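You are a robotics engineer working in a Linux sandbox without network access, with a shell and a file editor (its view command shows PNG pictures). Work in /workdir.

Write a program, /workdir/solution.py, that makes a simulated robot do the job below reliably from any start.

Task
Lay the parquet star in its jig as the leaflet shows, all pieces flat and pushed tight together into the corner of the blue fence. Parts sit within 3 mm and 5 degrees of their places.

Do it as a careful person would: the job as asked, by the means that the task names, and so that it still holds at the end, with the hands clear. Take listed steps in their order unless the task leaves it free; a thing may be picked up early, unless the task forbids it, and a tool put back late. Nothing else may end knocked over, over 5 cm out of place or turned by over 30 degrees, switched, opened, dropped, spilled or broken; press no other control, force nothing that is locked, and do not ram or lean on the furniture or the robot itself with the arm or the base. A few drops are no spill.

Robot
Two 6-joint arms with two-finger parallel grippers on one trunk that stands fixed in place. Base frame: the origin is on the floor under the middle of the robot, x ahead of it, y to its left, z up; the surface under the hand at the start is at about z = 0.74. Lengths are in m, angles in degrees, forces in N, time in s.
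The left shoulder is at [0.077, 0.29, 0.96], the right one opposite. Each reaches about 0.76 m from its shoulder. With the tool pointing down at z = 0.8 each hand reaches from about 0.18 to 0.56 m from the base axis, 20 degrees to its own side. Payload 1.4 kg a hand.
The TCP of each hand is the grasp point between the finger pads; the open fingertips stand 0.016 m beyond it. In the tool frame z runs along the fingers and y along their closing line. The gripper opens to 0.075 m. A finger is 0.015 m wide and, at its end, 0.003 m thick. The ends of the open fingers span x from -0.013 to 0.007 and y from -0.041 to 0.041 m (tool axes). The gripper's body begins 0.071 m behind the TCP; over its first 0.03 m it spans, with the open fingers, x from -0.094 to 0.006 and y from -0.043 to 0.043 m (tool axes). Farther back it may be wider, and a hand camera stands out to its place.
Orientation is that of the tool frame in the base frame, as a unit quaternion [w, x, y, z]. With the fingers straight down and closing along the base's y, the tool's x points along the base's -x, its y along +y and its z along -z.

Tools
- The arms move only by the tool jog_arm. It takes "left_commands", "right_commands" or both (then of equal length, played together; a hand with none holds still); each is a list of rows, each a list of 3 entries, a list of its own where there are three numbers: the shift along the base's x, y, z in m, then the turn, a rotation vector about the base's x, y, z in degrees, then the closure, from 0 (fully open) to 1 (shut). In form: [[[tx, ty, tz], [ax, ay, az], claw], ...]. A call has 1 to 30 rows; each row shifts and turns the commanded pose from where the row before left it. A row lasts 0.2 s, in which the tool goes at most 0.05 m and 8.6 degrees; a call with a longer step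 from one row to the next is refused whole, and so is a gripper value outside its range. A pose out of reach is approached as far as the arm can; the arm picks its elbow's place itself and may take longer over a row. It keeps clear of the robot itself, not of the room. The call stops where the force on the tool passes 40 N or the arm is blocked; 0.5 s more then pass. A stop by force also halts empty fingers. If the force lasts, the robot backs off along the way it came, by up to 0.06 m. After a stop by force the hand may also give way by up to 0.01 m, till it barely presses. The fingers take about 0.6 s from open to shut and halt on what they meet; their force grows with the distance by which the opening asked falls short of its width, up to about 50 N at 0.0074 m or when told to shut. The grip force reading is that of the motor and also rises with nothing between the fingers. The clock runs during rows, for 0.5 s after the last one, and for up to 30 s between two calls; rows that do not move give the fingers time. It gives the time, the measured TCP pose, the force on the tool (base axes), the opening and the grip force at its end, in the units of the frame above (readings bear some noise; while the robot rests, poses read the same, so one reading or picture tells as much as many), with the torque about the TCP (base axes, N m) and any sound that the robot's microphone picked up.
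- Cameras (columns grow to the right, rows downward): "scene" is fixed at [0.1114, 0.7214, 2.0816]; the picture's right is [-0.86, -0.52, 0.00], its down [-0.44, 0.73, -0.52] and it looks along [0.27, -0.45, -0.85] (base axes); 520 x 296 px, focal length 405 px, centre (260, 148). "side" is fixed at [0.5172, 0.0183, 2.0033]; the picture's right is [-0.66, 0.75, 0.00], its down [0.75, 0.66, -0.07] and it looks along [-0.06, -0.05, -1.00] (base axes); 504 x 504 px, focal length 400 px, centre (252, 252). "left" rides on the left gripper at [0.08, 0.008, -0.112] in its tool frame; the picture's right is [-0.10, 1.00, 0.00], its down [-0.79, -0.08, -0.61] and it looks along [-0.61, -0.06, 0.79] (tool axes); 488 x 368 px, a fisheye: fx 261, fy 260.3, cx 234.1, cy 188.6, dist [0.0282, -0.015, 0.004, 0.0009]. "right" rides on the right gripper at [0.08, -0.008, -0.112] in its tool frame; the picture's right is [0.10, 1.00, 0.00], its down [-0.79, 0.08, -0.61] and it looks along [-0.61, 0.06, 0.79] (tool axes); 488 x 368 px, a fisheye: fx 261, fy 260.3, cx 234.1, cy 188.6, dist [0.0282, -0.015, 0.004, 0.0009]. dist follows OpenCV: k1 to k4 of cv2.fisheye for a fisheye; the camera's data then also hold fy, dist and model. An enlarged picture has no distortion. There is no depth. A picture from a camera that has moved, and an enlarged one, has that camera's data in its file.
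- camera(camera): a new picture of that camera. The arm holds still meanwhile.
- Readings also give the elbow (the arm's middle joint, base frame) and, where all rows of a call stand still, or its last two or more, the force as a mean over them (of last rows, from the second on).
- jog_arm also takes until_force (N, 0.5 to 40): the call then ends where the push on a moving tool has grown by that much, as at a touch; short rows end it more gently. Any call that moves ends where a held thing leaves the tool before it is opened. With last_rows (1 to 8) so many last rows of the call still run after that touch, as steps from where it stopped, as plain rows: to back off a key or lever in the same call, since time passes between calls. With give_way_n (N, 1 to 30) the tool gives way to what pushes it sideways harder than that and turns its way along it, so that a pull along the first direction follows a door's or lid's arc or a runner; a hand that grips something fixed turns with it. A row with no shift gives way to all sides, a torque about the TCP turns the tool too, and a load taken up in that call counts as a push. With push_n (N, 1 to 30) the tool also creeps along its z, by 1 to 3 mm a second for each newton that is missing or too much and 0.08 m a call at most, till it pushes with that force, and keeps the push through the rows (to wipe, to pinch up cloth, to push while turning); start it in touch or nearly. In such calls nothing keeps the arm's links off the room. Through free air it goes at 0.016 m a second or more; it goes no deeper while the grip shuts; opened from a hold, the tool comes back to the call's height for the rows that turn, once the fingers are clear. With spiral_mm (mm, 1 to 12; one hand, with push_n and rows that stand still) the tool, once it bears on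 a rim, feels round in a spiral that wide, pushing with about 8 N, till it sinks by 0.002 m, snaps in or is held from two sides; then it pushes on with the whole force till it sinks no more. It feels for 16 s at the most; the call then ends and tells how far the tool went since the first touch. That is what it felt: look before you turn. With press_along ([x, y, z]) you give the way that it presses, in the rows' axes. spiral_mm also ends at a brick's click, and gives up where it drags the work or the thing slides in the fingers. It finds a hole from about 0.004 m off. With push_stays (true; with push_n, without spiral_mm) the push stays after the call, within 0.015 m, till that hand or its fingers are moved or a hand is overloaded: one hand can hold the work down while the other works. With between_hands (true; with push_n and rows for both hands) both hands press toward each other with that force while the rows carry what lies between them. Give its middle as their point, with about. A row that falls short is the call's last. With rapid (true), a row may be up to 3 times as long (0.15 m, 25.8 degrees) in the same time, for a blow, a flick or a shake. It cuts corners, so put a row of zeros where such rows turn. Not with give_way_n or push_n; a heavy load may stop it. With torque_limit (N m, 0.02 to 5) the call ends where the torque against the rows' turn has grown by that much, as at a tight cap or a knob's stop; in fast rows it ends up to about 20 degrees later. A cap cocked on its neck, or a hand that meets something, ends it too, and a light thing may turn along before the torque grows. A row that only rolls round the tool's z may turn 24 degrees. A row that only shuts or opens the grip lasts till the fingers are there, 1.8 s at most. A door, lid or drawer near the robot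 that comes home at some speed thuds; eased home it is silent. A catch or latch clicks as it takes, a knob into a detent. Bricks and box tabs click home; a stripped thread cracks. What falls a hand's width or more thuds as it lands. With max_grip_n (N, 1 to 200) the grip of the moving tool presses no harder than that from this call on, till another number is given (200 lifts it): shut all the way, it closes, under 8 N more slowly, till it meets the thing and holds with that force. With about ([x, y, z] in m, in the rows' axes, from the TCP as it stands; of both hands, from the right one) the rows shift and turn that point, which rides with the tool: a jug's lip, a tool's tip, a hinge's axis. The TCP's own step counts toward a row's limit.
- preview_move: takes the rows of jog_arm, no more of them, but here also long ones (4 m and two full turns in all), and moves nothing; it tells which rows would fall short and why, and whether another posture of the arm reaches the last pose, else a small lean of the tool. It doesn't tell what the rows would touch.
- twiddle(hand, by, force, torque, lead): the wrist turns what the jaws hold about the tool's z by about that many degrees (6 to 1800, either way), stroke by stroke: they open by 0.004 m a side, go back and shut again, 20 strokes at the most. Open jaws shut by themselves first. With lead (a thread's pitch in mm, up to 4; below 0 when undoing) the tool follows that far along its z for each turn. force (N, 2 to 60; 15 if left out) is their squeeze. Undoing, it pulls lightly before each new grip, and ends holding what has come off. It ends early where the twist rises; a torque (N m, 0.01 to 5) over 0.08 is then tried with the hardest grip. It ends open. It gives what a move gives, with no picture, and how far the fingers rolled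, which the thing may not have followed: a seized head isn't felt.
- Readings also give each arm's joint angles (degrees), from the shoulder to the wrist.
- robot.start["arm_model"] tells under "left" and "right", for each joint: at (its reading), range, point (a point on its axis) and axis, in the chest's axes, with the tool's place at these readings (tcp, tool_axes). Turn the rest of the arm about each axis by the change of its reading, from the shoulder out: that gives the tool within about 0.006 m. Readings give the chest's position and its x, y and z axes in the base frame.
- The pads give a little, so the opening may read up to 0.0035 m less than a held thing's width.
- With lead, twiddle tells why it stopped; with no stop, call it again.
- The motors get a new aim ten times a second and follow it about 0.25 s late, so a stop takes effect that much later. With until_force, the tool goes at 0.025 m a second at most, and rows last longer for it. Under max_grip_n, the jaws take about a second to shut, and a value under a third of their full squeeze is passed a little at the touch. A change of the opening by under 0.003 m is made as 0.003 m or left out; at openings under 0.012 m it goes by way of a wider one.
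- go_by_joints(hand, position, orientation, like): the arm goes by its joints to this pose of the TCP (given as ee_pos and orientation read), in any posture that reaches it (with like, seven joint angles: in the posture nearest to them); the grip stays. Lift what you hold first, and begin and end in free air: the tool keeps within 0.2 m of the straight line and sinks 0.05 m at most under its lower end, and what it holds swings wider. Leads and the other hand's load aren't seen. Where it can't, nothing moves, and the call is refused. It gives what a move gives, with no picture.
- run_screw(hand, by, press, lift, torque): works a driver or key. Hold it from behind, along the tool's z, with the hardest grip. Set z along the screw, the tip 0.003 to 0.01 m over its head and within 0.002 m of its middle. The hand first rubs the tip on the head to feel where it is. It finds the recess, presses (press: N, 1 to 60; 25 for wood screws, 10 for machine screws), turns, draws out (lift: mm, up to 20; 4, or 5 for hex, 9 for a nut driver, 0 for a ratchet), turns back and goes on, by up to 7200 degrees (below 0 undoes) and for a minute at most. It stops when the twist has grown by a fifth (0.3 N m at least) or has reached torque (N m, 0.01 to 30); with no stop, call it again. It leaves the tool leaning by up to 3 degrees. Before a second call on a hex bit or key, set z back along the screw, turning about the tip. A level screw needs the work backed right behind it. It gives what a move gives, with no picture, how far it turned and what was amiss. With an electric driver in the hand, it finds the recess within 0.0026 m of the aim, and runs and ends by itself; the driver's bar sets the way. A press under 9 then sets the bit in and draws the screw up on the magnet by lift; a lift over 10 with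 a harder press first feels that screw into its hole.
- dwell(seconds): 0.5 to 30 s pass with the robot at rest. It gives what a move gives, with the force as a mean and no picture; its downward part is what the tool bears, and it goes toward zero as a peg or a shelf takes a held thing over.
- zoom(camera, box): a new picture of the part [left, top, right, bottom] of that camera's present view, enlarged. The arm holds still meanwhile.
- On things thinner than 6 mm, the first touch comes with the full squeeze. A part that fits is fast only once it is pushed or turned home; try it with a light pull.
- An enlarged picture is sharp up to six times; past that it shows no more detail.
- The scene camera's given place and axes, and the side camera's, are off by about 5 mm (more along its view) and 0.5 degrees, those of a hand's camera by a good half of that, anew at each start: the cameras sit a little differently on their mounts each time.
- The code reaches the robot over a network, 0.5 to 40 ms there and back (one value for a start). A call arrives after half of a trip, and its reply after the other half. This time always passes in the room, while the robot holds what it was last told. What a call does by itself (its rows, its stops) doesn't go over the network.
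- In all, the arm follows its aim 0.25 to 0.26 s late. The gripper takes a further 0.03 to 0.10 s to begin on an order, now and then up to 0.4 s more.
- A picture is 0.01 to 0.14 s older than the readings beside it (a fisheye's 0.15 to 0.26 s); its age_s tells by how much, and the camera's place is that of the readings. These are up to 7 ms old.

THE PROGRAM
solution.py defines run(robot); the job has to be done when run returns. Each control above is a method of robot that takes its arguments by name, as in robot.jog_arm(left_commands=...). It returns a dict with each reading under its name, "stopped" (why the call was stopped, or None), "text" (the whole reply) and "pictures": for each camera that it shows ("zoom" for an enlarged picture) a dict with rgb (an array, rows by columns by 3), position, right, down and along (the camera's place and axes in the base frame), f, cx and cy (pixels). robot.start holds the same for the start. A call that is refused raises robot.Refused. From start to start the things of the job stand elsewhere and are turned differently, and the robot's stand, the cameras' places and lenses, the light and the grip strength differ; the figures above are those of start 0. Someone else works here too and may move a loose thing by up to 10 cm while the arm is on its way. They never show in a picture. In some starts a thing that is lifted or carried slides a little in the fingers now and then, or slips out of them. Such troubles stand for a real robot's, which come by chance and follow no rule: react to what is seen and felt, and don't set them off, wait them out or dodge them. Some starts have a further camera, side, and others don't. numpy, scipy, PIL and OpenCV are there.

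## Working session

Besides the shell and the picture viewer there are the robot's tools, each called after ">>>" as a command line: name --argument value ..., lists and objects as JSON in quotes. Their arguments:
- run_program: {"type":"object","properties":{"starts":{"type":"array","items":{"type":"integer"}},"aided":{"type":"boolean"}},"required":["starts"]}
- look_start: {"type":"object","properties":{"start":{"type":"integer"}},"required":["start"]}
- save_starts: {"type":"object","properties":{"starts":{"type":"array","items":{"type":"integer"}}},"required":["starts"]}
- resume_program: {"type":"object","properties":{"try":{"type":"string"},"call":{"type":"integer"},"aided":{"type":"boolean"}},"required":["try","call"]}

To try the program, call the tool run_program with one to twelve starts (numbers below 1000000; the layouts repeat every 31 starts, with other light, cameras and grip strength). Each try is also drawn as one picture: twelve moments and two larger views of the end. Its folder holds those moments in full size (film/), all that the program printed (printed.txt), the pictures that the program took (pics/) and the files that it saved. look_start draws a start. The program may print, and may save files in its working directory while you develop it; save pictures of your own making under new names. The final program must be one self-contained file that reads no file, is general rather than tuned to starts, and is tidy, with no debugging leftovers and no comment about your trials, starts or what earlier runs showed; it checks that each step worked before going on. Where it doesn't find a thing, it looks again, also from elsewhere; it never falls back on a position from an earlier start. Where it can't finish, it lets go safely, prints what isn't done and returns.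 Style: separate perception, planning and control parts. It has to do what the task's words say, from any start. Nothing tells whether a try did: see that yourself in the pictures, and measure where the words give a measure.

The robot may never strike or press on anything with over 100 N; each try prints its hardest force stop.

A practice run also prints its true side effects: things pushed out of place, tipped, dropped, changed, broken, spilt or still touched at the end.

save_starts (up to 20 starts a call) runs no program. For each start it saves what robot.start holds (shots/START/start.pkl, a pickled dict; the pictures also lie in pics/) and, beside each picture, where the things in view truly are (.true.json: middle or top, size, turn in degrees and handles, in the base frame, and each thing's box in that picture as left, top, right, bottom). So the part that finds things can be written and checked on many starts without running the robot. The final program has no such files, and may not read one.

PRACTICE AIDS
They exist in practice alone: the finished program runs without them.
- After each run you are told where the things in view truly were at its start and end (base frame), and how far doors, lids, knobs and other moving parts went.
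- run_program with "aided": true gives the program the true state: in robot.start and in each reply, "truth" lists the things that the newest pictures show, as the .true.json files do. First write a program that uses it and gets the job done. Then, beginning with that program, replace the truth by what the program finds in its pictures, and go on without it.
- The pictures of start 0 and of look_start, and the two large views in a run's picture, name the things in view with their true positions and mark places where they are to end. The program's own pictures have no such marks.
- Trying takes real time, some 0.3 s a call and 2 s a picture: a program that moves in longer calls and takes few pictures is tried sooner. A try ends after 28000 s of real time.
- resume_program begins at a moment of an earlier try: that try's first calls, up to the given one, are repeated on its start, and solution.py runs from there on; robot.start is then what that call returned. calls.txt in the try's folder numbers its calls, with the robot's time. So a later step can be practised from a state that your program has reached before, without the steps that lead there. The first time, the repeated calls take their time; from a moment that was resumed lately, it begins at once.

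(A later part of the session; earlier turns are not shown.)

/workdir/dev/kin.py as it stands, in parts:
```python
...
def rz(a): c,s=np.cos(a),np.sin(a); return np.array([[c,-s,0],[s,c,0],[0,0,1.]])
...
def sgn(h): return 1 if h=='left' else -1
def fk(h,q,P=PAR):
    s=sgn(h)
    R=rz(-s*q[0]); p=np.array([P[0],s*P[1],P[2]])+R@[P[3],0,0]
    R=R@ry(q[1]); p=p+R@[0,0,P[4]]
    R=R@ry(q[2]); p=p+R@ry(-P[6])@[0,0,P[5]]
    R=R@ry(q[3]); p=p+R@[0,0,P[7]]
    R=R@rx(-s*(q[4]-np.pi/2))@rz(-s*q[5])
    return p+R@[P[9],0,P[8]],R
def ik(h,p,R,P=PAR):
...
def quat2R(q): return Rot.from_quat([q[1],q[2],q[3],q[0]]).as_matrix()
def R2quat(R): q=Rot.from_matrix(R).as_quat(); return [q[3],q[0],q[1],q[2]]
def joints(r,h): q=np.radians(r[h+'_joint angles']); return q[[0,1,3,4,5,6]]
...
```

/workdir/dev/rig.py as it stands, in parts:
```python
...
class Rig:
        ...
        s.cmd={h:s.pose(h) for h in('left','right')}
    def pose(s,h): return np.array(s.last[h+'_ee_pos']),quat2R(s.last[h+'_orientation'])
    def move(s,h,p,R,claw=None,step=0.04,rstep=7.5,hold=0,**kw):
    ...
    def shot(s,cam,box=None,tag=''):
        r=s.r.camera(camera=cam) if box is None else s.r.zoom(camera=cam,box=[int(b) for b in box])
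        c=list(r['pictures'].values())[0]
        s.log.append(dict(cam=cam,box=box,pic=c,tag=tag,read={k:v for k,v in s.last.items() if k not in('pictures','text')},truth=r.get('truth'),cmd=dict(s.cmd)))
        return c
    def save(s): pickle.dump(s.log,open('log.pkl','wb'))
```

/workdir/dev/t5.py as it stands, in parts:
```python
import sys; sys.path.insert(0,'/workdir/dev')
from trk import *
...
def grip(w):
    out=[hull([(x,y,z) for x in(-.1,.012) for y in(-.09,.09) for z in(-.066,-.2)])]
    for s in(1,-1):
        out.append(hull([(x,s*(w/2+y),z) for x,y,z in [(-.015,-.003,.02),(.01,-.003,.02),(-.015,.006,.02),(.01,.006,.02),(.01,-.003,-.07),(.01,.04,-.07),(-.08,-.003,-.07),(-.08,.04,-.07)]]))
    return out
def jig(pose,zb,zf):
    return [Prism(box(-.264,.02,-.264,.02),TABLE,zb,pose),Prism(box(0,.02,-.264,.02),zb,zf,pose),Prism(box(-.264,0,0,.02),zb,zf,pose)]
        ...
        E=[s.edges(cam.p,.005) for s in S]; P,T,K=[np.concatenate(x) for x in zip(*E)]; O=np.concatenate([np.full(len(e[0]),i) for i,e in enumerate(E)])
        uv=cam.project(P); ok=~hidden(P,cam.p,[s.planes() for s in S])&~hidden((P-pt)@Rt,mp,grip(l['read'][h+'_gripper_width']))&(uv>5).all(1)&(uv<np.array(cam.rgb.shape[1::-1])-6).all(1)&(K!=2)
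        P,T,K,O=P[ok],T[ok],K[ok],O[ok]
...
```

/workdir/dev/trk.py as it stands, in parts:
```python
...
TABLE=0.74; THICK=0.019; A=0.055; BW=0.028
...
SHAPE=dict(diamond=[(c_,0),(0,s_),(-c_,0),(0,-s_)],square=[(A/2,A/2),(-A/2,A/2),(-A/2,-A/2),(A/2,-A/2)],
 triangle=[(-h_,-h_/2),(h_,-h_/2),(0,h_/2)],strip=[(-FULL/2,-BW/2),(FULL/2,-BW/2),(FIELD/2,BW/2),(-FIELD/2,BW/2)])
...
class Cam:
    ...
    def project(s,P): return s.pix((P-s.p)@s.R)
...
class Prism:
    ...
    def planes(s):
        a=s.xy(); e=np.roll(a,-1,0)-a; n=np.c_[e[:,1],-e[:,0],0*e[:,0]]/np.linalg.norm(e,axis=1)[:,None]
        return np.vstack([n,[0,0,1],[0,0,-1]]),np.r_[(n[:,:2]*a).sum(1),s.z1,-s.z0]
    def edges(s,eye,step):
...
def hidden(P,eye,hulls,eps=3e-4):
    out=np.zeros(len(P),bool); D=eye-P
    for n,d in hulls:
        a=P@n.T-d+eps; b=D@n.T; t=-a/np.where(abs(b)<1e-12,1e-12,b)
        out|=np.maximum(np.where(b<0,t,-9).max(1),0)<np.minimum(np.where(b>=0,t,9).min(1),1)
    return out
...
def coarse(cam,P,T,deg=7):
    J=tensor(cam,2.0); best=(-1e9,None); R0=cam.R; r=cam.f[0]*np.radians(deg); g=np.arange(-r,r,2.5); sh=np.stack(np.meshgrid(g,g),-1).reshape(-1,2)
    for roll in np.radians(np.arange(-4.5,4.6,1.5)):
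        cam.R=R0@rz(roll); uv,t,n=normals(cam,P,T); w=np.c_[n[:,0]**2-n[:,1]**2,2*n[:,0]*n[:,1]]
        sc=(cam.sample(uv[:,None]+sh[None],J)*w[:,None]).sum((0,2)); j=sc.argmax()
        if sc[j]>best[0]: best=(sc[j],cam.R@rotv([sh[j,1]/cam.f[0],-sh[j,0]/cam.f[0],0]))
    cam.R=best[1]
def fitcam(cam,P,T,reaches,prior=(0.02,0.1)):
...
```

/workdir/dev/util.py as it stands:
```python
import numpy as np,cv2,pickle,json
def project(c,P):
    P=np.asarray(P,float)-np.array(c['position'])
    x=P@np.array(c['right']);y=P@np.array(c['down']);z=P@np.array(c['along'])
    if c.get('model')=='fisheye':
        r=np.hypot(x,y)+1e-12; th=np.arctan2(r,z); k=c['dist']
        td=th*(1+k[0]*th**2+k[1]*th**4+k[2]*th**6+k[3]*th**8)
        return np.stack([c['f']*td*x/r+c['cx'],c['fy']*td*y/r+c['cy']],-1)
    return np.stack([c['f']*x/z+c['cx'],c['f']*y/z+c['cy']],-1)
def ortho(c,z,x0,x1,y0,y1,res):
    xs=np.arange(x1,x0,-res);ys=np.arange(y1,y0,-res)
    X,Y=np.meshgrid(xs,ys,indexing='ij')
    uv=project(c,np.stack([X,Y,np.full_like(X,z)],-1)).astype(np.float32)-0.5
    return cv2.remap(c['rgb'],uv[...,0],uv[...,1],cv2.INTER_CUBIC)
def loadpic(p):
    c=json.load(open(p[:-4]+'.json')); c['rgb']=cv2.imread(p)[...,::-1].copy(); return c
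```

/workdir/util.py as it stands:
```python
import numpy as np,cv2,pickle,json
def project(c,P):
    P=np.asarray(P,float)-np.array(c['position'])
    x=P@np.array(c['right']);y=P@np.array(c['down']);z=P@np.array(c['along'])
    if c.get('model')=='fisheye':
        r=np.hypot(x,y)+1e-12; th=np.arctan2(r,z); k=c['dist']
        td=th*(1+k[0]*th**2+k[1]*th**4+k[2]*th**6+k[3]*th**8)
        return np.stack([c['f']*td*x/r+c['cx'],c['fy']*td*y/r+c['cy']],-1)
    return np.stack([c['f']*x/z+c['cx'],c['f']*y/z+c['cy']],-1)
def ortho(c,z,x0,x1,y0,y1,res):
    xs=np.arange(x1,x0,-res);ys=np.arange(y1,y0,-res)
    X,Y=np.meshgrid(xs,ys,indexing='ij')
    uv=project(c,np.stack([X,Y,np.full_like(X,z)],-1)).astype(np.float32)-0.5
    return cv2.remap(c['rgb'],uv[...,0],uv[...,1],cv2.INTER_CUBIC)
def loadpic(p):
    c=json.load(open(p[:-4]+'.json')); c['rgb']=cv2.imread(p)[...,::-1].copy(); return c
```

View /tmp/a.png

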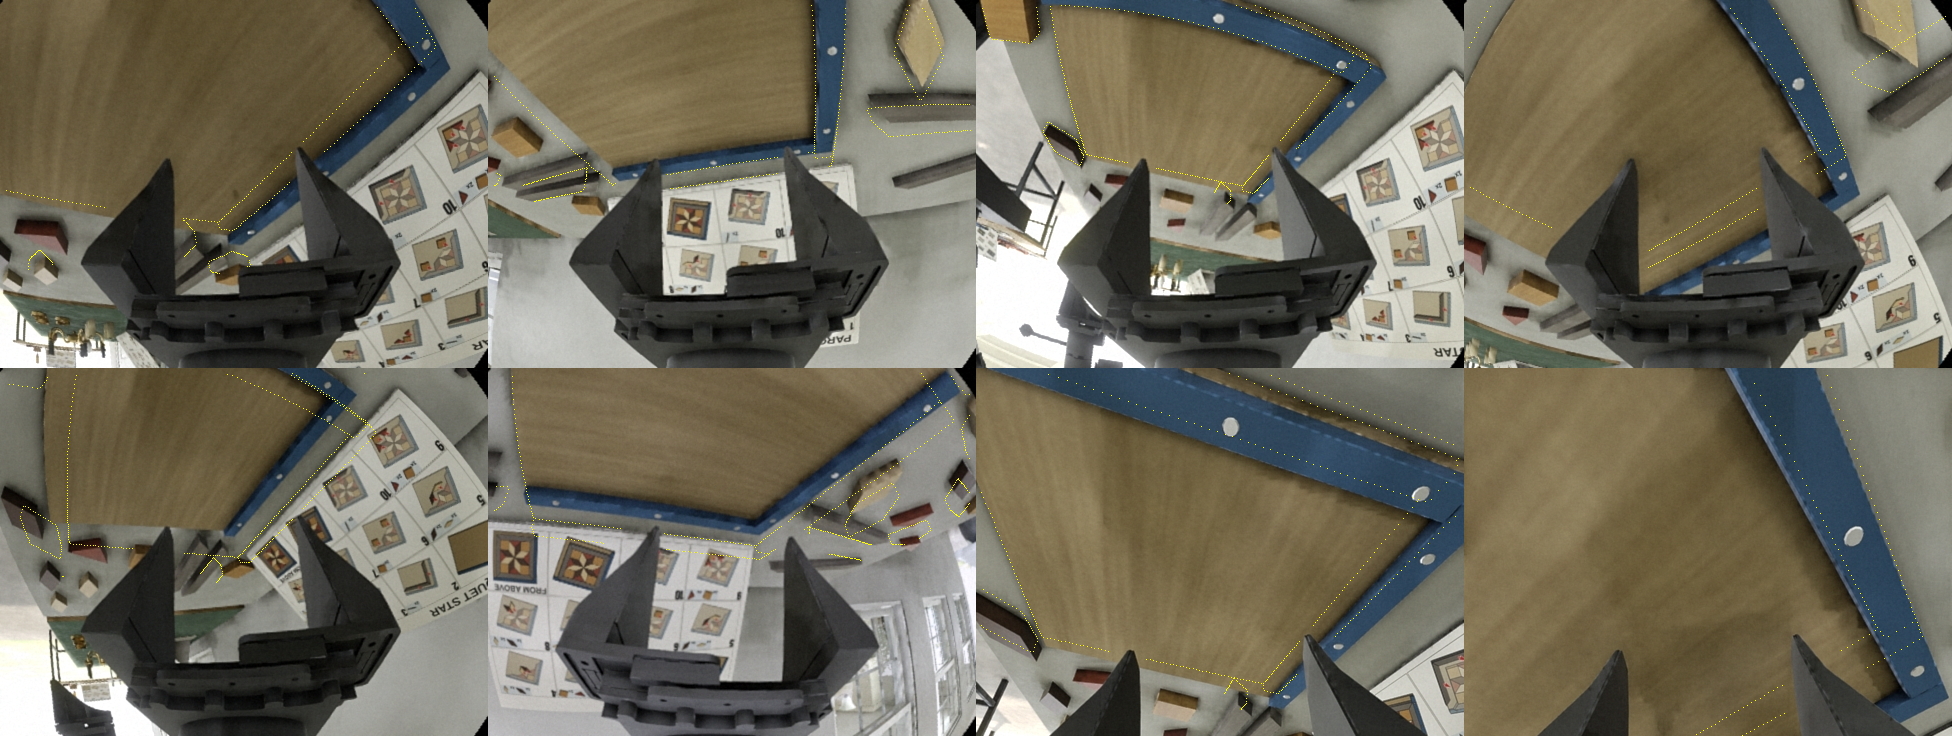

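```bash
cd /workdir && cat > dev/t8.py <<'E'
import sys; sys.path.insert(0,'/workdir/dev')
from t5 import *
np.set_printoptions(suppress=True,linewidth=180)
S=jig((.6415,.1212,0),.752,.762)+[Prism(SHAPE[t['name'].split()[-1]],TABLE,TABLE+THICK,(t['centre'][0],t['centre'][1],np.radians(t['yaw']))) for t in tr]
K0=dict(left=np.radians([-0.42,2.05,-2.77,3.36,0.07,-3.33]),right=np.radians([.45,1.42,-1.52,2.48,2.6,-1.32]))
prev=None; out=[]; rng=np.random.default_rng(0)
for i,l in enumerate(L):
    if i%2: continue
    h=l['cam']; cam=Cam(l['pic']); q=joints(l['read'],h); p,R=fk(h,q); mp,mR=R.T@(cam.p-p),R.T@cam.R; best=(0,)
    for trial in range(25):
      p1,R1=fk(h,q+K0[h]+(trial>0)*rng.normal(size=6)*np.radians([.5,1.5,1.5,2,1,1])); cam.p=p1+R1@mp; cam.R=R1@mR
      for rep in range(3):
        Rt=cam.R@mR.T; pt=cam.p-Rt@mp
        E=[s.edges(cam.p,.007) for s in S]; P,T,K=[np.concatenate(x) for x in zip(*E)]
        uv=cam.project(P); ok=~hidden(P,cam.p,[s.planes() for s in S])&~hidden((P-pt)@Rt,mp,grip(l['read'][h+'_gripper_width']))&(uv>5).all(1)&(uv<np.array(cam.rgb.shape[1::-1])-6).all(1)&(K!=2)
        P,T,K=P[ok],T[ok],K[ok]
        if rep==0:
            if trial: coarse(cam,P,T,5)
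        else: r,w,H,m,n=fitcam(cam,P,T,[10,8,6,5] if rep==1 else [4,3,3])
      sc=((abs(r)<1)&(w>.1)).mean()
      if sc>best[0]: best=(sc,cam.p.copy(),cam.R.copy())
      if sc>.8: break
    sc,cam.p,cam.R=best; Rt=cam.R@mR.T; pt=cam.p-Rt@mp; qq=ik(h,pt,Rt)
    print(h[0],np.degrees(q).round(0),'%.2f'%sc,np.degrees(qq-q).round(1) if qq is not None else None,'dp',((pt-p)*1e3).round(1),'dR',Rot.from_matrix(rz(sgn(h)*q[0])@Rt@R.T@rz(-sgn(h)*q[0])).as_rotvec(degrees=True).round(1),'mv',None if prev is None else np.degrees(q-prev).round(0)); prev=q
    out.append((h,q,pt,Rt,H,sc+.1,cam.p,cam.R,mp,mR))
pickle.dump(out,open('/tmp/fit3.pkl','wb'))
E
python3 dev/t8.py
```

```text
l [ 24.  44.  57.  63.  81. -55.] 0.79 [-0.5  4.4 -8.2  6.8 -0.  -3.4] dp [4.1 4.7 0.5] dR [ 0.8  2.5 -2.8] mv None
l [26. 45. 63. 54. 80. -8.] 0.86 [-0.6  3.1 -5.8  5.7  0.3 -3.4] dp [ 2.4  8.4 -0.1] dR [ 1.3  2.4 -2.5] mv [ 2.  1.  6. -9. -1. 47.]
l [ 25.  44.  60.  64.  79. -34.] 0.72 [-0.7  4.4 -7.9  6.6 -0.  -3.6] dp [5.2 6.  0.2] dR [ 0.6  2.4 -2.8] mv [ -2.  -1.  -2.  10.  -1. -26.]
l [ 25.  26. 103.  19.  82. -25.] 0.82 [-0.7  2.1 -3.5  4.4 -0.  -3.5] dp [ 3.6  6.8 -3. ] dR [ 1.7  2.5 -2.3] mv [  0. -18.  43. -44.   3.   9.]
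l [ 34.  71.  32.  54.  92. -15.] 0.91 [-0.4  5.2 -8.2  8.2  0.2 -3.4] dp [ -8.3  14.3 -13.6] dR [ 1.4  5.3 -2.7] mv [  9.  45. -72.  34.  10.   9.]
l [ 19.  68.  30.  70.  62. -49.] 0.76 None dp [-0.7  7.7 -1.5] dR [ 0.7  1.3 -2.2] mv [-15.  -2.  -1.  17. -30. -34.]
l [30. 44. 74. 37. 96. 22.] 0.89 [-0.1  2.3 -6.4  5.   0.5 -3.2] dp [8.5 0.9 9.3] dR [ 1.8  1.2 -2.5] mv [ 10. -25.  44. -34.  33.  71.]
l [ 22.  37.  83.  33.  71. -35.] 0.80 [-0.6  2.4 -4.1  4.7  0.2 -3.4] dp [ 3.3  6.6 -3.2] dR [ 1.5  1.9 -2.3] mv [ -8.  -7.   9.  -3. -25. -56.]
l [ 36.  15. 104.  33.  94.  15.] 0.88 [-0.7  1.8 -2.7  3.8 -0.1 -3.8] dp [ 1.7  7.9 -2.1] dR [ 1.7  3.1 -2.7] mv [ 14. -22.  21.  -1.  23.  50.]
l [ 19.  63.  32.  73.  64. -46.] 0.78 [ -0.5   9.2 -16.2  11.8   0.2  -3.1] dp [ -5.6   9.1 -10.9] dR [ 0.7  3.5 -2.2] mv [-18.  47. -72.  40. -30. -61.]
l [ 36.  44.  81.  23. 104.  30.] 0.91 [-0.3  1.9 -4.2  4.4  0.2 -3.5] dp [3.4 5.1 0.2] dR [ 1.9  2.9 -2.5] mv [ 17. -18.  49. -50.  40.  76.]
l [31. 72. 27. 66. 97.  0.] 0.91 None dp [-19.5  20.6 -26. ] dR [ 0.7  9.6 -2.6] mv [ -4.  28. -54.  43.  -7. -30.]
l [ 30.  32.  85.  34.  87. -26.] 0.83 [-0.6  2.5 -8.   4.8 -0.1 -3.6] dp [19.2 -2.6 19.3] dR [ 1.7 -0.9 -2.6] mv [ -1. -40.  58. -32. -10. -26.]
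l [ 24.  50.  59.  56.  76. -55.] 0.80 [-0.6  3.6 -7.   6.2  0.1 -3.4] dp [4.1 5.7 0.1] dR [ 0.9  2.  -2.6] mv [ -6.  18. -26.  22. -11. -29.]
l [ 21.  20.  98.  37.  78. -48.] 0.82 [-0.6  2.5 -3.6  4.  -0.3 -3.6] dp [ 3.9  4.5 -2.4] dR [ 1.1  2.1 -2.7] mv [ -3. -30.  39. -19.   2.   7.]
l [ 27.  17. 109.  23.  86. -25.] 0.88 [-0.4  1.6 -2.7  3.8  0.1 -3.5] dp [ 1.5  5.9 -1.7] dR [ 1.8  2.6 -2.5] mv [  7.  -2.  11. -14.   8.  23.]
l [ 33.  23. 101.  28. 100.  41.] 0.88 [-0.2  1.5 -2.7  3.9  0.5 -3.1] dp [-1.2  6.5 -2.5] dR [ 1.9  3.3 -2.3] mv [ 6.  6. -8.  4. 15. 66.]
l [ 30.  61.  49.  47.  85. -16.] 0.86 [-0.4  3.  -6.2  6.   0.4 -3.2] dp [ 0.9  8.  -0.6] dR [ 1.6  2.5 -2.4] mv [ -3.  38. -52.  19. -16. -58.]
l [ 25.  48.  59.  57.  76. -24.] 0.77 [-0.7  3.8 -7.   6.2  0.2 -3.5] dp [ 4.3  7.8 -1.1] dR [ 1.   2.2 -2.5] mv [ -5. -13.  11.  10.  -9.  -8.]
l [ 21.  54.  63.  53.  59. -73.] 0.84 [-0.6  2.8 -5.7  5.6  0.4 -3.3] dp [4.1 5.4 0.7] dR [ 0.7  1.  -2.2] mv [ -4.   7.   4.  -4. -17. -49.]
l [33. 28. 96. 32. 97. 28.] 0.84 [-0.   0.9 -1.6  3.   0.6 -3.2] dp [-2.9  7.1 -2.1] dR [ 1.8  2.8 -2.7] mv [ 12. -27.  33. -21.  37. 101.]
l [ 34.  55.  60.  46. 103.  28.] 0.92 [-0.4  3.  -6.2  6.   0.4 -3.1] dp [1.1 7.9 0.3] dR [ 1.3  3.6 -2.4] mv [  0.  28. -37.  14.   6.   0.]
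r [ 30.  38.  87.  29.  82. -18.] 0.86 [ 0.1  2.4 -2.9  3.5  2.4 -1.7] dp [ 1.7 -7.9 -8.7] dR [-2.9  2.8  0.6] mv [ -4. -17.  27. -17. -21. -46.]
r [29. 49. 61. 50. 83. -7.] 0.82 [ 0.2  3.1 -4.4  4.3  2.3 -1.7] dp [ 0.5 -6.7 -8. ] dR [-2.7  2.9  1.1] mv [ -0.  10. -26.  21.   1.  11.]
r [ 40.  26.  92.  35. 107.  14.] 0.75 [ 0.3  1.5 -0.6  1.6  2.5 -1.4] dp [-1.  -8.  -7.6] dR [-2.9  2.9  0.5] mv [ 11. -23.  31. -15.  24.  20.]
r [35. 59. 38. 69. 98. 35.] 0.88 [ 0.5  1.5 -1.4  2.3  2.7 -1.2] dp [-3.7 -7.4 -6.8] dR [-2.9  2.6  1.1] mv [ -5.  33. -53.  33. -10.  21.]
r [37. 58. 41. 64. 91. 21.] 0.77 [ 0.   2.7 -3.7  3.9  2.3 -1.6] dp [-0.7 -9.9 -8. ] dR [-2.6  3.   0.9] mv [  2.  -2.   3.  -4.  -6. -14.]
r [31. 43. 65. 50. 92. 29.] 0.82 [ 0.7  1.5 -1.   2.2  2.9 -0.9] dp [-3.8 -6.  -9.4] dR [-3.1  2.6  0.5] mv [ -7. -14.  24. -15.   0.   8.]
r [ 41.  46.  65.  50. 112.  48.] 0.85 [ 0.3  1.1 -0.5  1.6  2.3 -1.7] dp [-2.5 -7.7 -6.7] dR [-2.6  2.8  1.1] mv [10.  2.  0.  0. 21. 19.]
r [30. 33. 78. 49. 85. -8.] 0.83 [-0.   2.6 -2.9  3.4  2.3 -1.7] dp [ 1.7 -8.5 -7. ] dR [-2.7  2.9  0.9] mv [-11. -13.  13.  -0. -27. -56.]
r [ 42.  36.  82.  34. 105.  20.] 0.77 [ 0.3  1.3 -0.8  2.   2.4 -1.5] dp [-1.3 -8.4 -7.6] dR [-2.8  2.9  0.5] mv [ 12.   4.   3. -16.  20.  28.]
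r [30. 56. 52. 47. 92. 14.] 0.82 [ 0.2  1.8 -2.   2.7  2.4 -1.4] dp [-2.1 -7.9 -8.6] dR [-2.8  2.5  0.6] mv [-11.  20. -30.  13. -13.  -7.]
r [36. 50. 52. 64. 93. -1.] 0.78 [ 0.1  2.3 -2.8  3.1  2.3 -1.7] dp [ 0.5 -8.8 -6.1] dR [-2.6  2.8  1.2] mv [  5.  -6.  -0.  18.   1. -14.]
r [32. 40. 76. 39. 95. 30.] 0.83 [ 0.5  1.3 -0.6  1.7  2.5 -1.3] dp [-3.4 -6.7 -9.9] dR [-2.8  2.6  0.7] mv [ -3. -10.  23. -25.   2.  31.]
r [30. 47. 67. 42. 96. 37.] 0.87 [ 0.5  1.8 -1.8  2.5  2.3 -1.4] dp [-2.8 -5.4 -8.9] dR [-2.7  2.6  0.9] mv [-2.  7. -9.  3.  0.  6.]
r [ 10.  42.  65.  60.  60. -43.] 0.80 [ 0.6  2.8 -3.3  3.3  2.8 -1.1] dp [ -0.7  -3.4 -10.1] dR [-2.9  2.2  1. ] mv [-19.  -6.  -2.  18. -36. -79.]
r [28. 63. 37. 57. 83.  8.] 0.85 [ 0.6  2.2 -2.9  3.3  2.7 -1.2] dp [-4.3 -5.7 -9.2] dR [-2.9  2.5  0.7] mv [ 17.  22. -28.  -2.  23.  51.]
r [ 34.  69.  33.  71. 105.  73.] 0.87 [ 0.5  2.9 -4.6  4.1  2.2 -1.3] dp [-4.5 -5.9 -5.6] dR [-2.4  2.8  1.5] mv [ 6.  6. -4. 13. 22. 65.]
r [ 38.  54.  60.  41. 110.  33.] 0.88 [ 0.2  1.6 -1.5  2.3  2.  -1.7] dp [-2.5 -8.1 -8. ] dR [-2.5  3.1  0.8] mv [  4. -15.  26. -29.   5. -40.]
r [ 43.  17. 104.  33. 107.  46.] 0.78 [ 0.1  1.8 -0.8  1.5  2.4 -1.5] dp [ 0.9 -8.2 -9. ] dR [-2.7  3.   0.4] mv [  5. -37.  44.  -8.  -3.  13.]
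r [ 20.  38.  72.  56.  63. -62.] 0.66 [ 0.5  2.3 -2.7  2.8  3.2 -1. ] dp [ 0.9 -5.4 -8.6] dR [-3.3  2.   0.7] mv [ -23.   21.  -32.   23.  -45. -108.]
r [ 33.  65.  44.  52. 106.  56.] 0.90 [ 0.6  2.2 -3.   3.3  2.5 -1.1] dp [-4.6 -5.6 -7.5] dR [-2.7  2.9  0.9] mv [ 13.  26. -27.  -4.  43. 119.]
r [ 29.  74.  26.  65.  67. -69.] 0.72 None dp [ -2.9 -10.   -9.7] dR [-3.4  2.5  0.8] mv [  -5.    9.  -18.   14.  -39. -126.]
r [31. 45. 75. 28. 84. 12.] 0.82 [ 0.3  1.8 -5.   2.5  2.7 -1.2] dp [14.   1.5  8.2] dR [-2.9 -0.9 -0.1] mv [  2. -28.  49. -38.  18.  82.]
```

```bash
cd /workdir && grep -n -e "^left" -e STOP runs/007_start6/printed.txt | sed -n 12,34p | cut -c1-200; sed -n 60,80p runs/007_start6/calls.txt
```

```text
18:left t 43.9 cmd [0.5187 0.1076 0.9179] err mm [ 0.6 -0.1  1.4] deg [ 0.1 -0.5  0.4] q [23.9, 44.4, 0.0, 56.7, 63.3, 81.1, -55.1] F [-4.7, 1.1, -1.3] w 0.0749
19:left t 45.7 cmd [0.494  0.0612 0.8894] err mm [-1.5  0.5 -2. ] deg [ 0.3  0.1 -0. ] q [26.3, 45.2, 0.0, 62.6, 53.8, 80.4, -8.4] F [6.1, -2.4, 0.5] w 0.0749
20:left t 47.4 cmd [0.4852 0.0968 0.9079] err mm [ 0.5  0.2 -2.5] deg [0.3 0.2 0.3] q [24.7, 43.8, 0.0, 60.2, 63.6, 79.3, -34.1] F [-0.8, 0.1, -2.4] w 0.0749
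21:left t 49.5 cmd [0.4725 0.1036 0.8647] err mm [-0.6  0.5 -1.7] deg [-0.   0.3 -0.3] q [24.9, 26.0, 0.0, 103.1, 19.3, 82.3, -24.8] F [4.4, -2.4, -0.6] w 0.0749
22:left t 51.8 cmd [ 0.55   -0.0111  0.8173] err mm [ 0.8 -0.6  0.6] deg [-0.3 -0.2 -0.5] q [34.3, 70.8, 0.0, 31.5, 53.5, 92.5, -15.3] F [-7.5, 5.0, 0.2] w 0.0749
23:left t 53.6 cmd [0.5467 0.0787 0.8417] err mm [ 0.3  0.6 -0.6] deg [ 0.4 -0.1  0.3] q [19.2, 68.4, 0.0, 30.4, 70.5, 62.2, -49.3] F [-2.6, 1.0, -1.8] w 0.0749
24:left t 55.6 cmd [0.5078 0.0461 0.8554] err mm [ 0.  -0.7  0.1] deg [ 0.1  0.1 -0.4] q [29.6, 43.7, 0.0, 73.9, 36.7, 95.6, 21.9] F [4.7, -2.9, -0.6] w 0.0749
25:left t 57.5 cmd [0.512  0.0857 0.8753] err mm [-1.   1.2 -2.5] deg [0.3 0.4 0.3] q [21.8, 36.7, 0.0, 82.9, 33.2, 71.1, -34.6] F [2.1, -1.2, -0.8] w 0.0749
26:left t 59.3 cmd [0.3932 0.0571 0.9194] err mm [-1.3  0.8 -0.9] deg [ 0.3  0.7 -0.3] q [36.1, 15.1, 0.0, 103.5, 32.6, 93.8, 15.0] F [1.4, -0.1, -0.3] w 0.0749
27:left t 61.7 cmd [0.5426 0.0907 0.8837] err mm [0.6 0.3 0.1] deg [ 0.2 -0.4  0.4] q [18.6, 62.5, 0.0, 32.0, 73.0, 64.1, -46.1] F [-8.3, 1.7, -1.2] w 0.0749
28:left t 63.8 cmd [0.5036 0.0051 0.8306] err mm [ 1.  -1.7  0.8] deg [-0.2 -0.2 -0.3] q [35.6, 44.5, 0.0, 80.6, 23.2, 103.7, 30.2] F [1.8, -0.9, -0.8] w 0.0749
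29:left t 66.0 cmd [0.5326 0.0352 0.8179] err mm [ 0.7 -0.6  1. ] deg [ 0.1 -0.4  0.4] q [31.3, 72.3, 0.0, 26.7, 66.0, 96.7, 0.2] F [-6.9, 4.5, 0.0] w 0.0749
30:left t 68.2 cmd [0.4887 0.0645 0.8943] err mm [-0.3  0.4 -0.6] deg [0.3 0.4 0.2] q [30.0, 32.5, 0.0, 84.7, 34.1, 87.1, -25.8] F [4.8, -4.1, 0.6] w 0.0749
31:left t 70.0 cmd [0.5254 0.0885 0.8606] err mm [1.2 0.3 1.8] deg [ 0.2 -0.5  0.3] q [23.7, 50.2, 0.0, 59.0, 55.9, 75.9, -54.8] F [-0.3, -0.5, 2.1] w 0.0749
32:left t 72.0 cmd [0.4632 0.1454 0.9171] err mm [-0.3 -0.1 -0.7] deg [ 0.1  0.1 -0.3] q [20.6, 19.7, 0.0, 97.7, 37.3, 78.0, -47.7] F [-2.4, 0.5, -1.8] w 0.0749
33:left t 73.7 cmd [0.4361 0.1135 0.8872] err mm [-0.5 -0.1 -1.2] deg [ 0.2  0.5 -0.4] q [27.3, 17.4, 0.0, 109.1, 23.1, 85.7, -25.2] F [4.5, -2.6, 0.0] w 0.0749
34:left t 75.6 cmd [0.4362 0.058  0.8883] err mm [ 0.5 -0.6  1. ] deg [-0.3 -0.1 -0.3] q [32.9, 22.9, 0.0, 100.7, 27.6, 100.2, 41.3] F [-1.3, 1.2, 0.0] w 0.0749
35:left t 77.8 cmd [0.5415 0.0171 0.824 ] err mm [ 0.6 -0.5  1.4] deg [-0.3 -0.2  0.3] q [30.1, 60.8, 0.0, 48.8, 46.7, 84.7, -16.3] F [-6.5, 3.6, 0.3] w 0.0749
36:left t 79.5 cmd [0.4977 0.0701 0.8842] err mm [ 0.6  0.9 -1.4] deg [0.1 0.  0.3] q [24.9, 47.6, 0.0, 59.4, 57.1, 75.8, -24.5] F [5.6, -2.0, 0.6] w 0.0749
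37:left t 81.3 cmd [0.5154 0.0739 0.8126] err mm [0.2 0.4 2. ] deg [ 0.2 -0.3  0.1] q [20.8, 54.5, 0.0, 63.3, 52.8, 59.1, -73.3] F [0.6, 0.0, 1.7] w 0.0749
38:left t 83.5 cmd [0.4301 0.0558 0.8714] err mm [-1.3  0.3 -1.5] deg [ 0.3  0.5 -0.3] q [33.3, 27.6, 0.0, 96.4, 31.8, 96.6, 28.0] F [3.8, -2.2, -1.0] w 0.0749
39:left t 85.4 cmd [0.5057 0.0242 0.8181] err mm [ 1.4 -1.5  1.7] deg [-0.5 -0.4 -0. ] q [33.6, 55.3, 0.0, 59.9, 45.8, 102.6, 28.0] F [-3.4, 1.3, -0.2] w 0.0749
60 54.9 s go_by_joints
61 55.6 s jog_arm
62 55.6 s camera
63 55.6 s zoom
64 56.7 s go_by_joints
65 57.5 s jog_arm
66 57.5 s camera
67 57.5 s zoom
68 58.6 s go_by_joints
69 59.3 s jog_arm
70 59.4 s camera
71 59.4 s zoom
72 61.0 s go_by_joints
73 61.7 s jog_arm
74 61.7 s camera
75 61.8 s zoom
76 63.1 s go_by_joints
77 63.8 s jog_arm
78 63.9 s camera
79 63.9 s zoom
80 65.2 s go_by_joints
```

```bash
cd /workdir && cat > solution.py <<'E'
import sys; sys.path.insert(0,'/workdir/dev')
from rig import *
D=np.radians
def run(robot):
    g=Rig(robot); h='left'
    qa=D([35.6,44.5,80.6,23.2,103.7,30.2]); qb=D([31.3,72.3,26.7,66.0,96.7,0.2]); qc=D([30.0,32.5,84.7,34.1,87.1,-25.8])
    for q in(qa,qb,qc):
        p,R=fk(h,q); robot.go_by_joints(hand=h,position=list(p),orientation=R2quat(R)); g.cmd[h]=(p,R)
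        g.move(h,p,R); g.shot(h)
        for t in(.5,.5,2):
            g.last=robot.dwell(seconds=t); g.shot(h)
    for q in(qa,qb,qc,qa,qc,qb,qa):
        p,R=fk(h,q); g.move(h,p,R); g.shot(h)
        for t in(.5,2):
            g.last=robot.dwell(seconds=t); g.shot(h)
    p,R=fk(h,qa)
    for d in([.01,0,0],[0,0,0],[-.01,0,0],[0,0,0],[0,.01,0],[0,0,0],[0,-.01,0],[0,0,0],[0,0,.01],[0,0,0],[0,0,-.01],[0,0,0],[0.001,0,0],[0.002,0,0],[0.003,0,0],[0.004,0,0],[0.003,0,0],[0.002,0,0],[0.001,0,0],[0,0,0]):
        g.move(h,p+d,R,hold=2); g.shot(h)
    g.save()
E
cat > dev/t9.py <<'E'
import sys; sys.path.insert(0,'/workdir/dev')
from t5 import *
import glob
L=pickle.load(open(sorted(glob.glob('/workdir/runs/*/log.pkl'))[-1],'rb'))
np.set_printoptions(suppress=True,linewidth=180)
S=jig((.6415,.1212,0),.752,.762)+[Prism(SHAPE[t['name'].split()[-1]],TABLE,TABLE+THICK,(t['centre'][0],t['centre'][1],np.radians(t['yaw']))) for t in tr]
K0=dict(left=np.radians([-0.42,2.5,-5,5,0.07,-3.33]),right=np.radians([.45,1.42,-1.52,2.48,2.6,-1.32]))
prev=None; out=[]; rng=np.random.default_rng(0)
for i,l in enumerate(L):
    h=l['cam']; cam=Cam(l['pic']); q=joints(l['read'],h); p,R=np.array(l['read'][h+'_ee_pos']),quat2R(l['read'][h+'_orientation']); mp,mR=R.T@(cam.p-p),R.T@cam.R; best=(0,)
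    for trial in range(25):
      p1,R1=fk(h,q+K0[h]+(trial>0)*rng.normal(size=6)*np.radians([.5,1.5,1.5,2,1,1])); cam.p=p1+R1@mp; cam.R=R1@mR
      for rep in range(3):
        Rt=cam.R@mR.T; pt=cam.p-Rt@mp
        E=[s.edges(cam.p,.005) for s in S]; P,T,K=[np.concatenate(x) for x in zip(*E)]
        uv=cam.project(P); ok=~hidden(P,cam.p,[s.planes() for s in S])&~hidden((P-pt)@Rt,mp,grip(l['read'][h+'_gripper_width']))&(uv>5).all(1)&(uv<np.array(cam.rgb.shape[1::-1])-6).all(1)&(K!=2)
        P,T,K=P[ok],T[ok],K[ok]
        if rep==0:
            if trial: coarse(cam,P,T,5)
        else: r,w,H,m,n=fitcam(cam,P,T,[10,8,6,5] if rep==1 else [4,3,3])
      sc=((abs(r)<1)&(w>.1)).mean()
      if sc>best[0]: best=(sc,cam.p.copy(),cam.R.copy())
      if sc>.8: break
    sc,cam.p,cam.R=best; Rt=cam.R@mR.T; pt=cam.p-Rt@mp
    print(l['read']['time'],np.degrees(q).round(0)[:3],'%.2f'%sc,'read-cmd',((p-l['cmd'][h][0])*1e3).round(1),'true-read',((pt-p)*1e3).round(1),'dR',Rot.from_matrix(rz(sgn(h)*q[0])@Rt@R.T@rz(-sgn(h)*q[0])).as_rotvec(degrees=True).round(1))
E
```

```text
(no output)
```

>>> run_program --starts '[6]'

```text
start 6: the program ran to its end; ended at 82 s after 109 calls; force stops 0; side effects: none; picture: runs/008_start6/film.png
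truly, at the start (base frame, m): maple diamond middle [0.352, 0.208, 0.749], turned -121.0 degrees; walnut diamond middle [0.353, -0.318, 0.749], turned -93.0 degrees; maple diamond middle [0.521, 0.218, 0.749], turned 14.0 degrees; walnut diamond middle [0.339, -0.13, 0.749], turned -63.0 degrees; maple diamond middle [0.355, -0.458, 0.749], turned -89.0 degrees; walnut diamond middle [0.314, 0.458, 0.749], turned 95.0 degrees; maple diamond middle [0.43, -0.359, 0.749], turned -91.0 degrees; walnut diamond middle [0.422, 0.345, 0.749], turned -109.0 degrees; oak square middle [0.324, 0.105, 0.749], turned 175.0 degrees; cherry triangle middle [0.534, 0.382, 0.749], turned -25.0 degrees; ash border strip middle [0.612, 0.301, 0.749], turned -92.0 degrees; oak square middle [0.754, -0.29, 0.749], turned 157.0 degrees; cherry triangle middle [0.549, -0.386, 0.749], turned 90.0 degrees; ash border strip middle [0.625, -0.289, 0.749], turned -89.0 degrees; oak square middle [0.405, 0.491, 0.749], turned -49.0 degrees; cherry triangle middle [0.59, 0.528, 0.749], turned 86.0 degrees
truly, at the end (base frame, m): maple diamond middle [0.352, 0.208, 0.749], turned -121.0 degrees; walnut diamond middle [0.353, -0.318, 0.749], turned -93.0 degrees; maple diamond middle [0.521, 0.218, 0.749], turned 14.0 degrees; walnut diamond middle [0.339, -0.13, 0.749], turned -63.0 degrees; maple diamond middle [0.355, -0.458, 0.749], turned -89.0 degrees; walnut diamond middle [0.314, 0.458, 0.749], turned 95.0 degrees; maple diamond middle [0.43, -0.359, 0.749], turned -91.0 degrees; walnut diamond middle [0.422, 0.345, 0.749], turned -109.0 degrees; oak square middle [0.324, 0.105, 0.749], turned 175.0 degrees; cherry triangle middle [0.534, 0.382, 0.749], turned -25.0 degrees; ash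 border strip middle [0.612, 0.301, 0.749], turned -92.0 degrees; oak square middle [0.754, -0.29, 0.749], turned 157.0 degrees; cherry triangle middle [0.549, -0.386, 0.749], turned 90.0 degrees; ash border strip middle [0.625, -0.289, 0.749], turned -89.0 degrees; oak square middle [0.405, 0.491, 0.749], turned -49.0 degrees; cherry triangle middle [0.59, 0.528, 0.749], turned 86.0 degrees
d [0.5047 0.0136 0.8317] err mm [-1.2  0.8 -2.2] deg [0.1 0.4 0.4] q [34.6, 43.4, 0.0, 82.9, 22.2, 103.2, 29.7] F [4.3, -3.2, -0.8] w 0.0749
left t 65.3 cmd [0.5047 0.0036 0.8317] err mm [ 1.2 -0.7  2. ] deg [-0.4 -0.1 -0.3] q [35.5, 44.3, 0.0, 80.5, 23.0, 103.3, 30.0] F [-4.4, 3.8, -0.1] w 0.0749
left t 66.5 cmd [ 0.5047 -0.0064  0.8317] err mm [ 1.3 -1.5  2.3] deg [-0.5 -0.1 -0.4] q [36.5, 45.7, 0.0, 77.9, 24.4, 103.7, 30.8] F [-4.7, 3.3, 1.6] w 0.0749
left t 67.7 cmd [0.5047 0.0036 0.8317] err mm [-0.6  0.7 -0.8] deg [0.1 0.5 0.2] q [35.5, 44.7, 0.0, 80.2, 23.8, 103.6, 30.4] F [4.4, -3.9, -1.6] w 0.0749
left t 68.8 cmd [0.5047 0.0036 0.8417] err mm [ 0.1 -0.2 -1.2] deg [-0.2  0.1  0.2] q [35.5, 43.8, 0.0, 79.7, 24.8, 103.6, 30.4] F [1.3, 0.0, -1.6] w 0.0749
left t 70.0 cmd [0.5047 0.0036 0.8317] err mm [-0.3  0.1  2.9] deg [-0.2  0.   0.1] q [35.6, 44.2, 0.0, 80.5, 23.7, 103.6, 30.4] F [0.5, -0.4, 1.5] w 0.0749
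left t 71.2 cmd [0.5047 0.0036 0.8217] err mm [-0.1 -0.1  3. ] deg [-0.2  0.1  0.2] q [35.6, 45.1, 0.0, 81.2, 22.0, 103.6, 30.4] F [-0.8, 0.0, 1.2] w 0.0749
left t 72.3 cmd [0.5047 0.0036 0.8317] err mm [ 0.4 -0.4 -1.8] deg [-0.2  0.1  0.1] q [35.6, 44.8, 0.0, 80.4, 23.1, 103.6, 30.4] F [1.1, -2.5, -1.2] w 0.0749
left t 73.5 cmd [0.5057 0.0036 0.8317] err mm [ 1.2 -0.9 -0. ] deg [-0.3 -0.1  0.2] q [35.5, 44.9, 0.0, 80.0, 23.2, 103.6, 30.4] F [-1.4, 0.7, -0.7] w 0.0749
left t 74.7 cmd [0.5067 0.0036 0.8317] err mm [ 0.3 -0.9 -0. ] deg [-0.3 -0.1  0.2] q [35.5, 44.9, 0.0, 80.0, 23.2, 103.6, 30.4] F [-1.4, 1.4, 0.2] w 0.0749
left t 75.8 cmd [0.5077 0.0036 0.8317] err mm [ 0.1 -1.3  0.7] deg [-0.4 -0.1  0.2] q [35.5, 44.9, 0.0, 79.8, 23.3, 103.6, 30.4] F [-3.0, 2.6, -0.6] w 0.0749
left t 77.0 cmd [0.5087 0.0036 0.8317] err mm [ 0.6 -1.2  1.6] deg [-0.3 -0.2  0.2] q [35.4, 45.0, 0.0, 79.4, 23.5, 103.6, 30.3] F [-3.8, 3.7, 0.3] w 0.0749
left t 78.2 cmd [0.5077 0.0036 0.8317] err mm [ 0.5 -0.7  0.8] deg [-0.3 -0.1  0.2] q [35.4, 45.0, 0.0, 79.7, 23.5, 103.6, 30.3] F [1.8, -2.3, 0.5] w 0.0749
left t 79.4 cmd [0.5067 0.0036 0.8317] err mm [ 0.7 -0.9  0.4] deg [-0.2 -0.   0.1] q [35.5, 44.9, 0.0, 79.7, 23.5, 103.6, 30.3] F [2.9, -2.3, 0.3] w 0.0749
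left t 80.5 cmd [0.5057 0.0036 0.8317] err mm [-0.3  0.7 -1.4] deg [0.1 0.2 0.2] q [35.5, 44.8, 0.0, 80.3, 23.5, 103.6, 30.3] F [3.1, -2.2, -1.4] w 0.0749
left t 81.7 cmd [0.5047 0.0036 0.8317] err mm [-0.   0.4 -0.7] deg [-0.   0.2  0. ] q [35.5, 44.7, 0.0, 80.4, 23.5, 103.6, 30.3] F [3.8, -3.4, -1.3] w 0.0749
```

```bash
cd /workdir && python3 dev/t9.py
```

```text
2.2 [36. 45. 80.] 0.90 read-cmd [ 0.2 -1.1  0.9] true-read [ 0.3  7.9 -3.5] dR [ 1.9  3.6 -2.5]
3.3 [36. 45. 80.] 0.90 read-cmd [ 0.3 -1.1  1. ] true-read [ 0.2  7.8 -3.4] dR [ 1.9  3.6 -2.5]
4.4 [36. 45. 80.] 0.91 read-cmd [ 0.3 -1.1  1. ] true-read [ 0.2  7.8 -3.4] dR [ 1.9  3.6 -2.5]
6.9 [36. 45. 80.] 0.90 read-cmd [ 0.4 -1.2  1. ] true-read [ 0.3  7.9 -3.5] dR [ 1.9  3.6 -2.4]
9.0 [31. 72. 27.] 0.91 read-cmd [0.4 0.3 0.1] true-read [-18.1  20.1 -24. ] dR [ 0.8  9.2 -2.6]
10.1 [31. 72. 27.] 0.91 read-cmd [ 1.3 -0.1  1.3] true-read [-5.4 10.5  0.6] dR [ 1.3  3.1 -2.7]
11.1 [31. 72. 27.] 0.92 read-cmd [ 1.3 -0.1  1.3] true-read [-4.5 10.6  0.5] dR [ 1.2  3.2 -2.7]
13.7 [31. 72. 27.] 0.91 read-cmd [ 1.4 -0.2  1.3] true-read [-4.8 10.7  0.6] dR [ 1.2  3.2 -2.7]
15.9 [30. 33. 84.] 0.85 read-cmd [-0.2  0.1  0.1] true-read [24.1 -5.1 26.5] dR [ 1.7 -2.2 -2.6]
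16.9 [30. 33. 85.] 0.81 read-cmd [-1.5  1.  -1.5] true-read [ 3.5  6.4 -2.2] dR [ 1.5  2.9 -2.7]
18.0 [30. 33. 85.] 0.82 read-cmd [-1.5  1.  -1.5] true-read [ 3.6  6.5 -2.1] dR [ 1.5  2.9 -2.7]
20.5 [30. 33. 85.] 0.81 read-cmd [-1.6  1.1 -1.5] true-read [ 3.4  6.5 -2.1] dR [ 1.6  2.9 -2.6]
22.7 [36. 44. 81.] 0.87 read-cmd [-0.  -0.1  2.1] true-read [ 0.7  9.1 -2.9] dR [ 2.   3.7 -2.6]
23.8 [36. 44. 81.] 0.89 read-cmd [-0.  -0.2  2.2] true-read [ 1.   8.8 -3.4] dR [ 1.9  3.6 -2.3]
26.3 [36. 44. 80.] 0.90 read-cmd [ 0.1 -0.3  2.2] true-read [ 1.   8.8 -3.4] dR [ 1.8  3.6 -2.3]
27.9 [31. 72. 27.] 0.95 read-cmd [ 2.9 -1.7  2.1] true-read [-10.8  12.2 -10.6] dR [ 1.   5.2 -2.6]
28.9 [31. 72. 28.] 0.95 read-cmd [ 0.2  0.1 -0.7] true-read [-11.1  13.6 -11.6] dR [ 1.   6.1 -2.8]
31.5 [31. 72. 28.] 0.94 read-cmd [ 1.2 -0.7  0.6] true-read [-5.2  9.2  0.7] dR [ 1.2  3.  -2.9]
32.9 [30. 33. 84.] 0.86 read-cmd [-3.4  2.1 -3.6] true-read [ 32.5 -10.3  33.2] dR [ 1.3 -3.  -1.8]
33.9 [30. 33. 84.] 0.81 read-cmd [-0.5  0.2 -0.6] true-read [13.1  1.7 10.4] dR [ 1.6  0.7 -2.6]
36.5 [30. 33. 85.] 0.79 read-cmd [-1.8  1.  -2.2] true-read [ 3.8  6.9 -2.1] dR [ 1.5  2.9 -2.6]
38.6 [36. 44. 81.] 0.90 read-cmd [-0.9  0.3  0.4] true-read [ 1.5  9.7 -2.3] dR [ 2.1  3.7 -3. ]
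39.7 [36. 44. 81.] 0.89 read-cmd [-1.   0.2  0.4] true-read [ 0.9  9.3 -3.3] dR [ 1.9  3.5 -2.4]
42.3 [36. 44. 81.] 0.89 read-cmd [-0.9  0.1  0.4] true-read [ 0.9  9.1 -3.3] dR [ 1.9  3.5 -2.3]
44.4 [30. 33. 85.] 0.79 read-cmd [-0.1  0.1 -0.9] true-read [ 4.   5.9 -4.2] dR [ 1.3  2.8 -1.8]
45.5 [30. 33. 85.] 0.80 read-cmd [ 0.1  0.1 -0.3] true-read [ 3.7  6.6 -2.1] dR [ 1.6  2.9 -2.6]
48.0 [30. 33. 85.] 0.80 read-cmd [ 0.2  0.  -0.1] true-read [ 3.7  6.6 -2.1] dR [ 1.6  2.8 -2.6]
49.4 [31. 70. 31.] 0.98 read-cmd [ 2.9 -1.7  5.9] true-read [ -8.4  14.7 -11.4] dR [ 1.   5.4 -2.8]
50.5 [31. 71. 29.] 0.96 read-cmd [-1.1  0.8 -0.4] true-read [ -9.2  14.8 -11.1] dR [ 0.9  6.  -2.6]
53.0 [31. 71. 29.] 0.94 read-cmd [-0.2  0.2  0.8] true-read [-3.5 10.5  0.8] dR [ 1.1  3.  -2.8]
54.7 [36. 45. 80.] 0.92 read-cmd [ 0.2 -0.2  0.6] true-read [21.7 -5.4 23.9] dR [ 2.  -1.3 -2.3]
55.8 [36. 45. 80.] 0.85 read-cmd [-0.6  0.3  0.1] true-read [ 0.7  8.6 -4. ] dR [ 1.9  3.6 -2.4]
58.3 [36. 45. 80.] 0.85 read-cmd [-0.8  0.4 -0. ] true-read [ 0.7  8.6 -4. ] dR [ 1.9  3.6 -2.4]
59.5 [35. 46. 77.] 0.90 read-cmd [ 0.3 -0.5  2.5] true-read [-0.6  7.3 -4.1] dR [ 1.8  3.6 -2.5]
60.7 [36. 45. 80.] 0.88 read-cmd [-1.   0.8 -2. ] true-read [ 0.9  9.3 -4.3] dR [ 1.9  3.7 -2.3]
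61.8 [36. 43. 83.] 0.89 read-cmd [-1.2  0.2 -1.9] true-read [ 1.   9.4 -4.4] dR [ 1.8  3.7 -2.3]
63.0 [36. 44. 81.] 0.88 read-cmd [-0.  -1.   2.2] true-read [-0.1  6.9 -3.4] dR [ 1.9  3.6 -2.5]
64.2 [35. 43. 83.] 0.89 read-cmd [-1.2  0.8 -2.2] true-read [-0.1  6.7 -4. ] dR [ 1.9  3.8 -2.4]
65.3 [36. 44. 80.] 0.89 read-cmd [ 1.2 -0.7  2. ] true-read [ 1.3  9.1 -3.3] dR [ 1.9  3.6 -2.2]
66.5 [36. 46. 78.] 0.90 read-cmd [ 1.3 -1.5  2.3] true-read [ 1.7  9.4 -3.5] dR [ 1.8  3.6 -2.3]
67.7 [36. 45. 80.] 0.89 read-cmd [-0.6  0.7 -0.8] true-read [-0.1  7.5 -4.3] dR [ 1.9  3.7 -2.5]
68.8 [36. 44. 80.] 0.89 read-cmd [ 0.1 -0.2 -1.2] true-read [ 0.4  7.6 -4.6] dR [ 1.9  3.8 -2.3]
70.0 [36. 44. 80.] 0.90 read-cmd [-0.3  0.1  2.9] true-read [ 0.4  7.8 -3.6] dR [ 1.8  3.6 -2.4]
71.2 [36. 45. 81.] 0.87 read-cmd [-0.1 -0.1  3. ] true-read [ 0.4  7.7 -3.3] dR [ 1.9  3.6 -2.4]
72.3 [36. 45. 80.] 0.89 read-cmd [ 0.4 -0.4 -1.8] true-read [-0.2  7.8 -4.4] dR [ 1.9  3.7 -2.4]
73.5 [36. 45. 80.] 0.88 read-cmd [ 1.2 -0.9 -0. ] true-read [-0.3  7.3 -4.2] dR [ 1.9  3.6 -2.5]
74.7 [36. 45. 80.] 0.87 read-cmd [ 0.3 -0.9 -0. ] true-read [-0.3  7.3 -4.1] dR [ 1.9  3.6 -2.5]
75.8 [36. 45. 80.] 0.89 read-cmd [ 0.1 -1.3  0.7] true-read [ 0.1  7.2 -3.9] dR [ 1.9  3.6 -2.4]
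77.0 [35. 45. 79.] 0.88 read-cmd [ 0.6 -1.2  1.6] true-read [-0.4  6.9 -3.7] dR [ 1.9  3.6 -2.5]
78.2 [35. 45. 80.] 0.88 read-cmd [ 0.5 -0.7  0.8] true-read [-0.3  7.5 -4.1] dR [ 1.9  3.6 -2.5]
79.4 [36. 45. 80.] 0.88 read-cmd [ 0.7 -0.9  0.4] true-read [ 0.4  8.  -4. ] dR [ 1.9  3.7 -2.4]
80.5 [36. 45. 80.] 0.89 read-cmd [-0.3  0.7 -1.4] true-read [-0.3  7.7 -4.4] dR [ 1.9  3.6 -2.5]
81.7 [36. 45. 80.] 0.86 read-cmd [-0.   0.4 -0.7] true-read [ 0.5  8.4 -4.5] dR [ 1.9  3.6 -2.4]
```

```bash
cd /workdir && cat > solution.py <<'E'
import sys; sys.path.insert(0,'/workdir/dev')
from rig import *
D=np.radians
def run(robot):
    g=Rig(robot); h='left'
    side=robot.start['pictures']['side']; eye=side['position']
    p=np.array([0.56,0.25,1.3]); v=eye-p; v/=np.linalg.norm(v)
    z=np.array([1,0.,0]); z-=v*(z@v); z/=np.linalg.norm(z)
    for R,c in((np.stack([np.cross(v,z),v,z],1),1),(np.stack([-v,np.cross(z,-v),z],1),0),(np.stack([-v,np.cross(z,-v),z],1),1)):
        print(ik(h,p,R))
        g.move(h,p,R,claw=c,step=.02,rstep=4,hold=8)
        uv=project(side,p-0.02*z); g.shot('side',[uv[0]-42,uv[1]-42,uv[0]+42,uv[1]+42],'shape')
        uv=project(side,p-0.08*z); g.shot('side',[uv[0]-100,uv[1]-100,uv[0]+100,uv[1]+100],'shape')
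    g.save()
E
```

```text
(no output)
```

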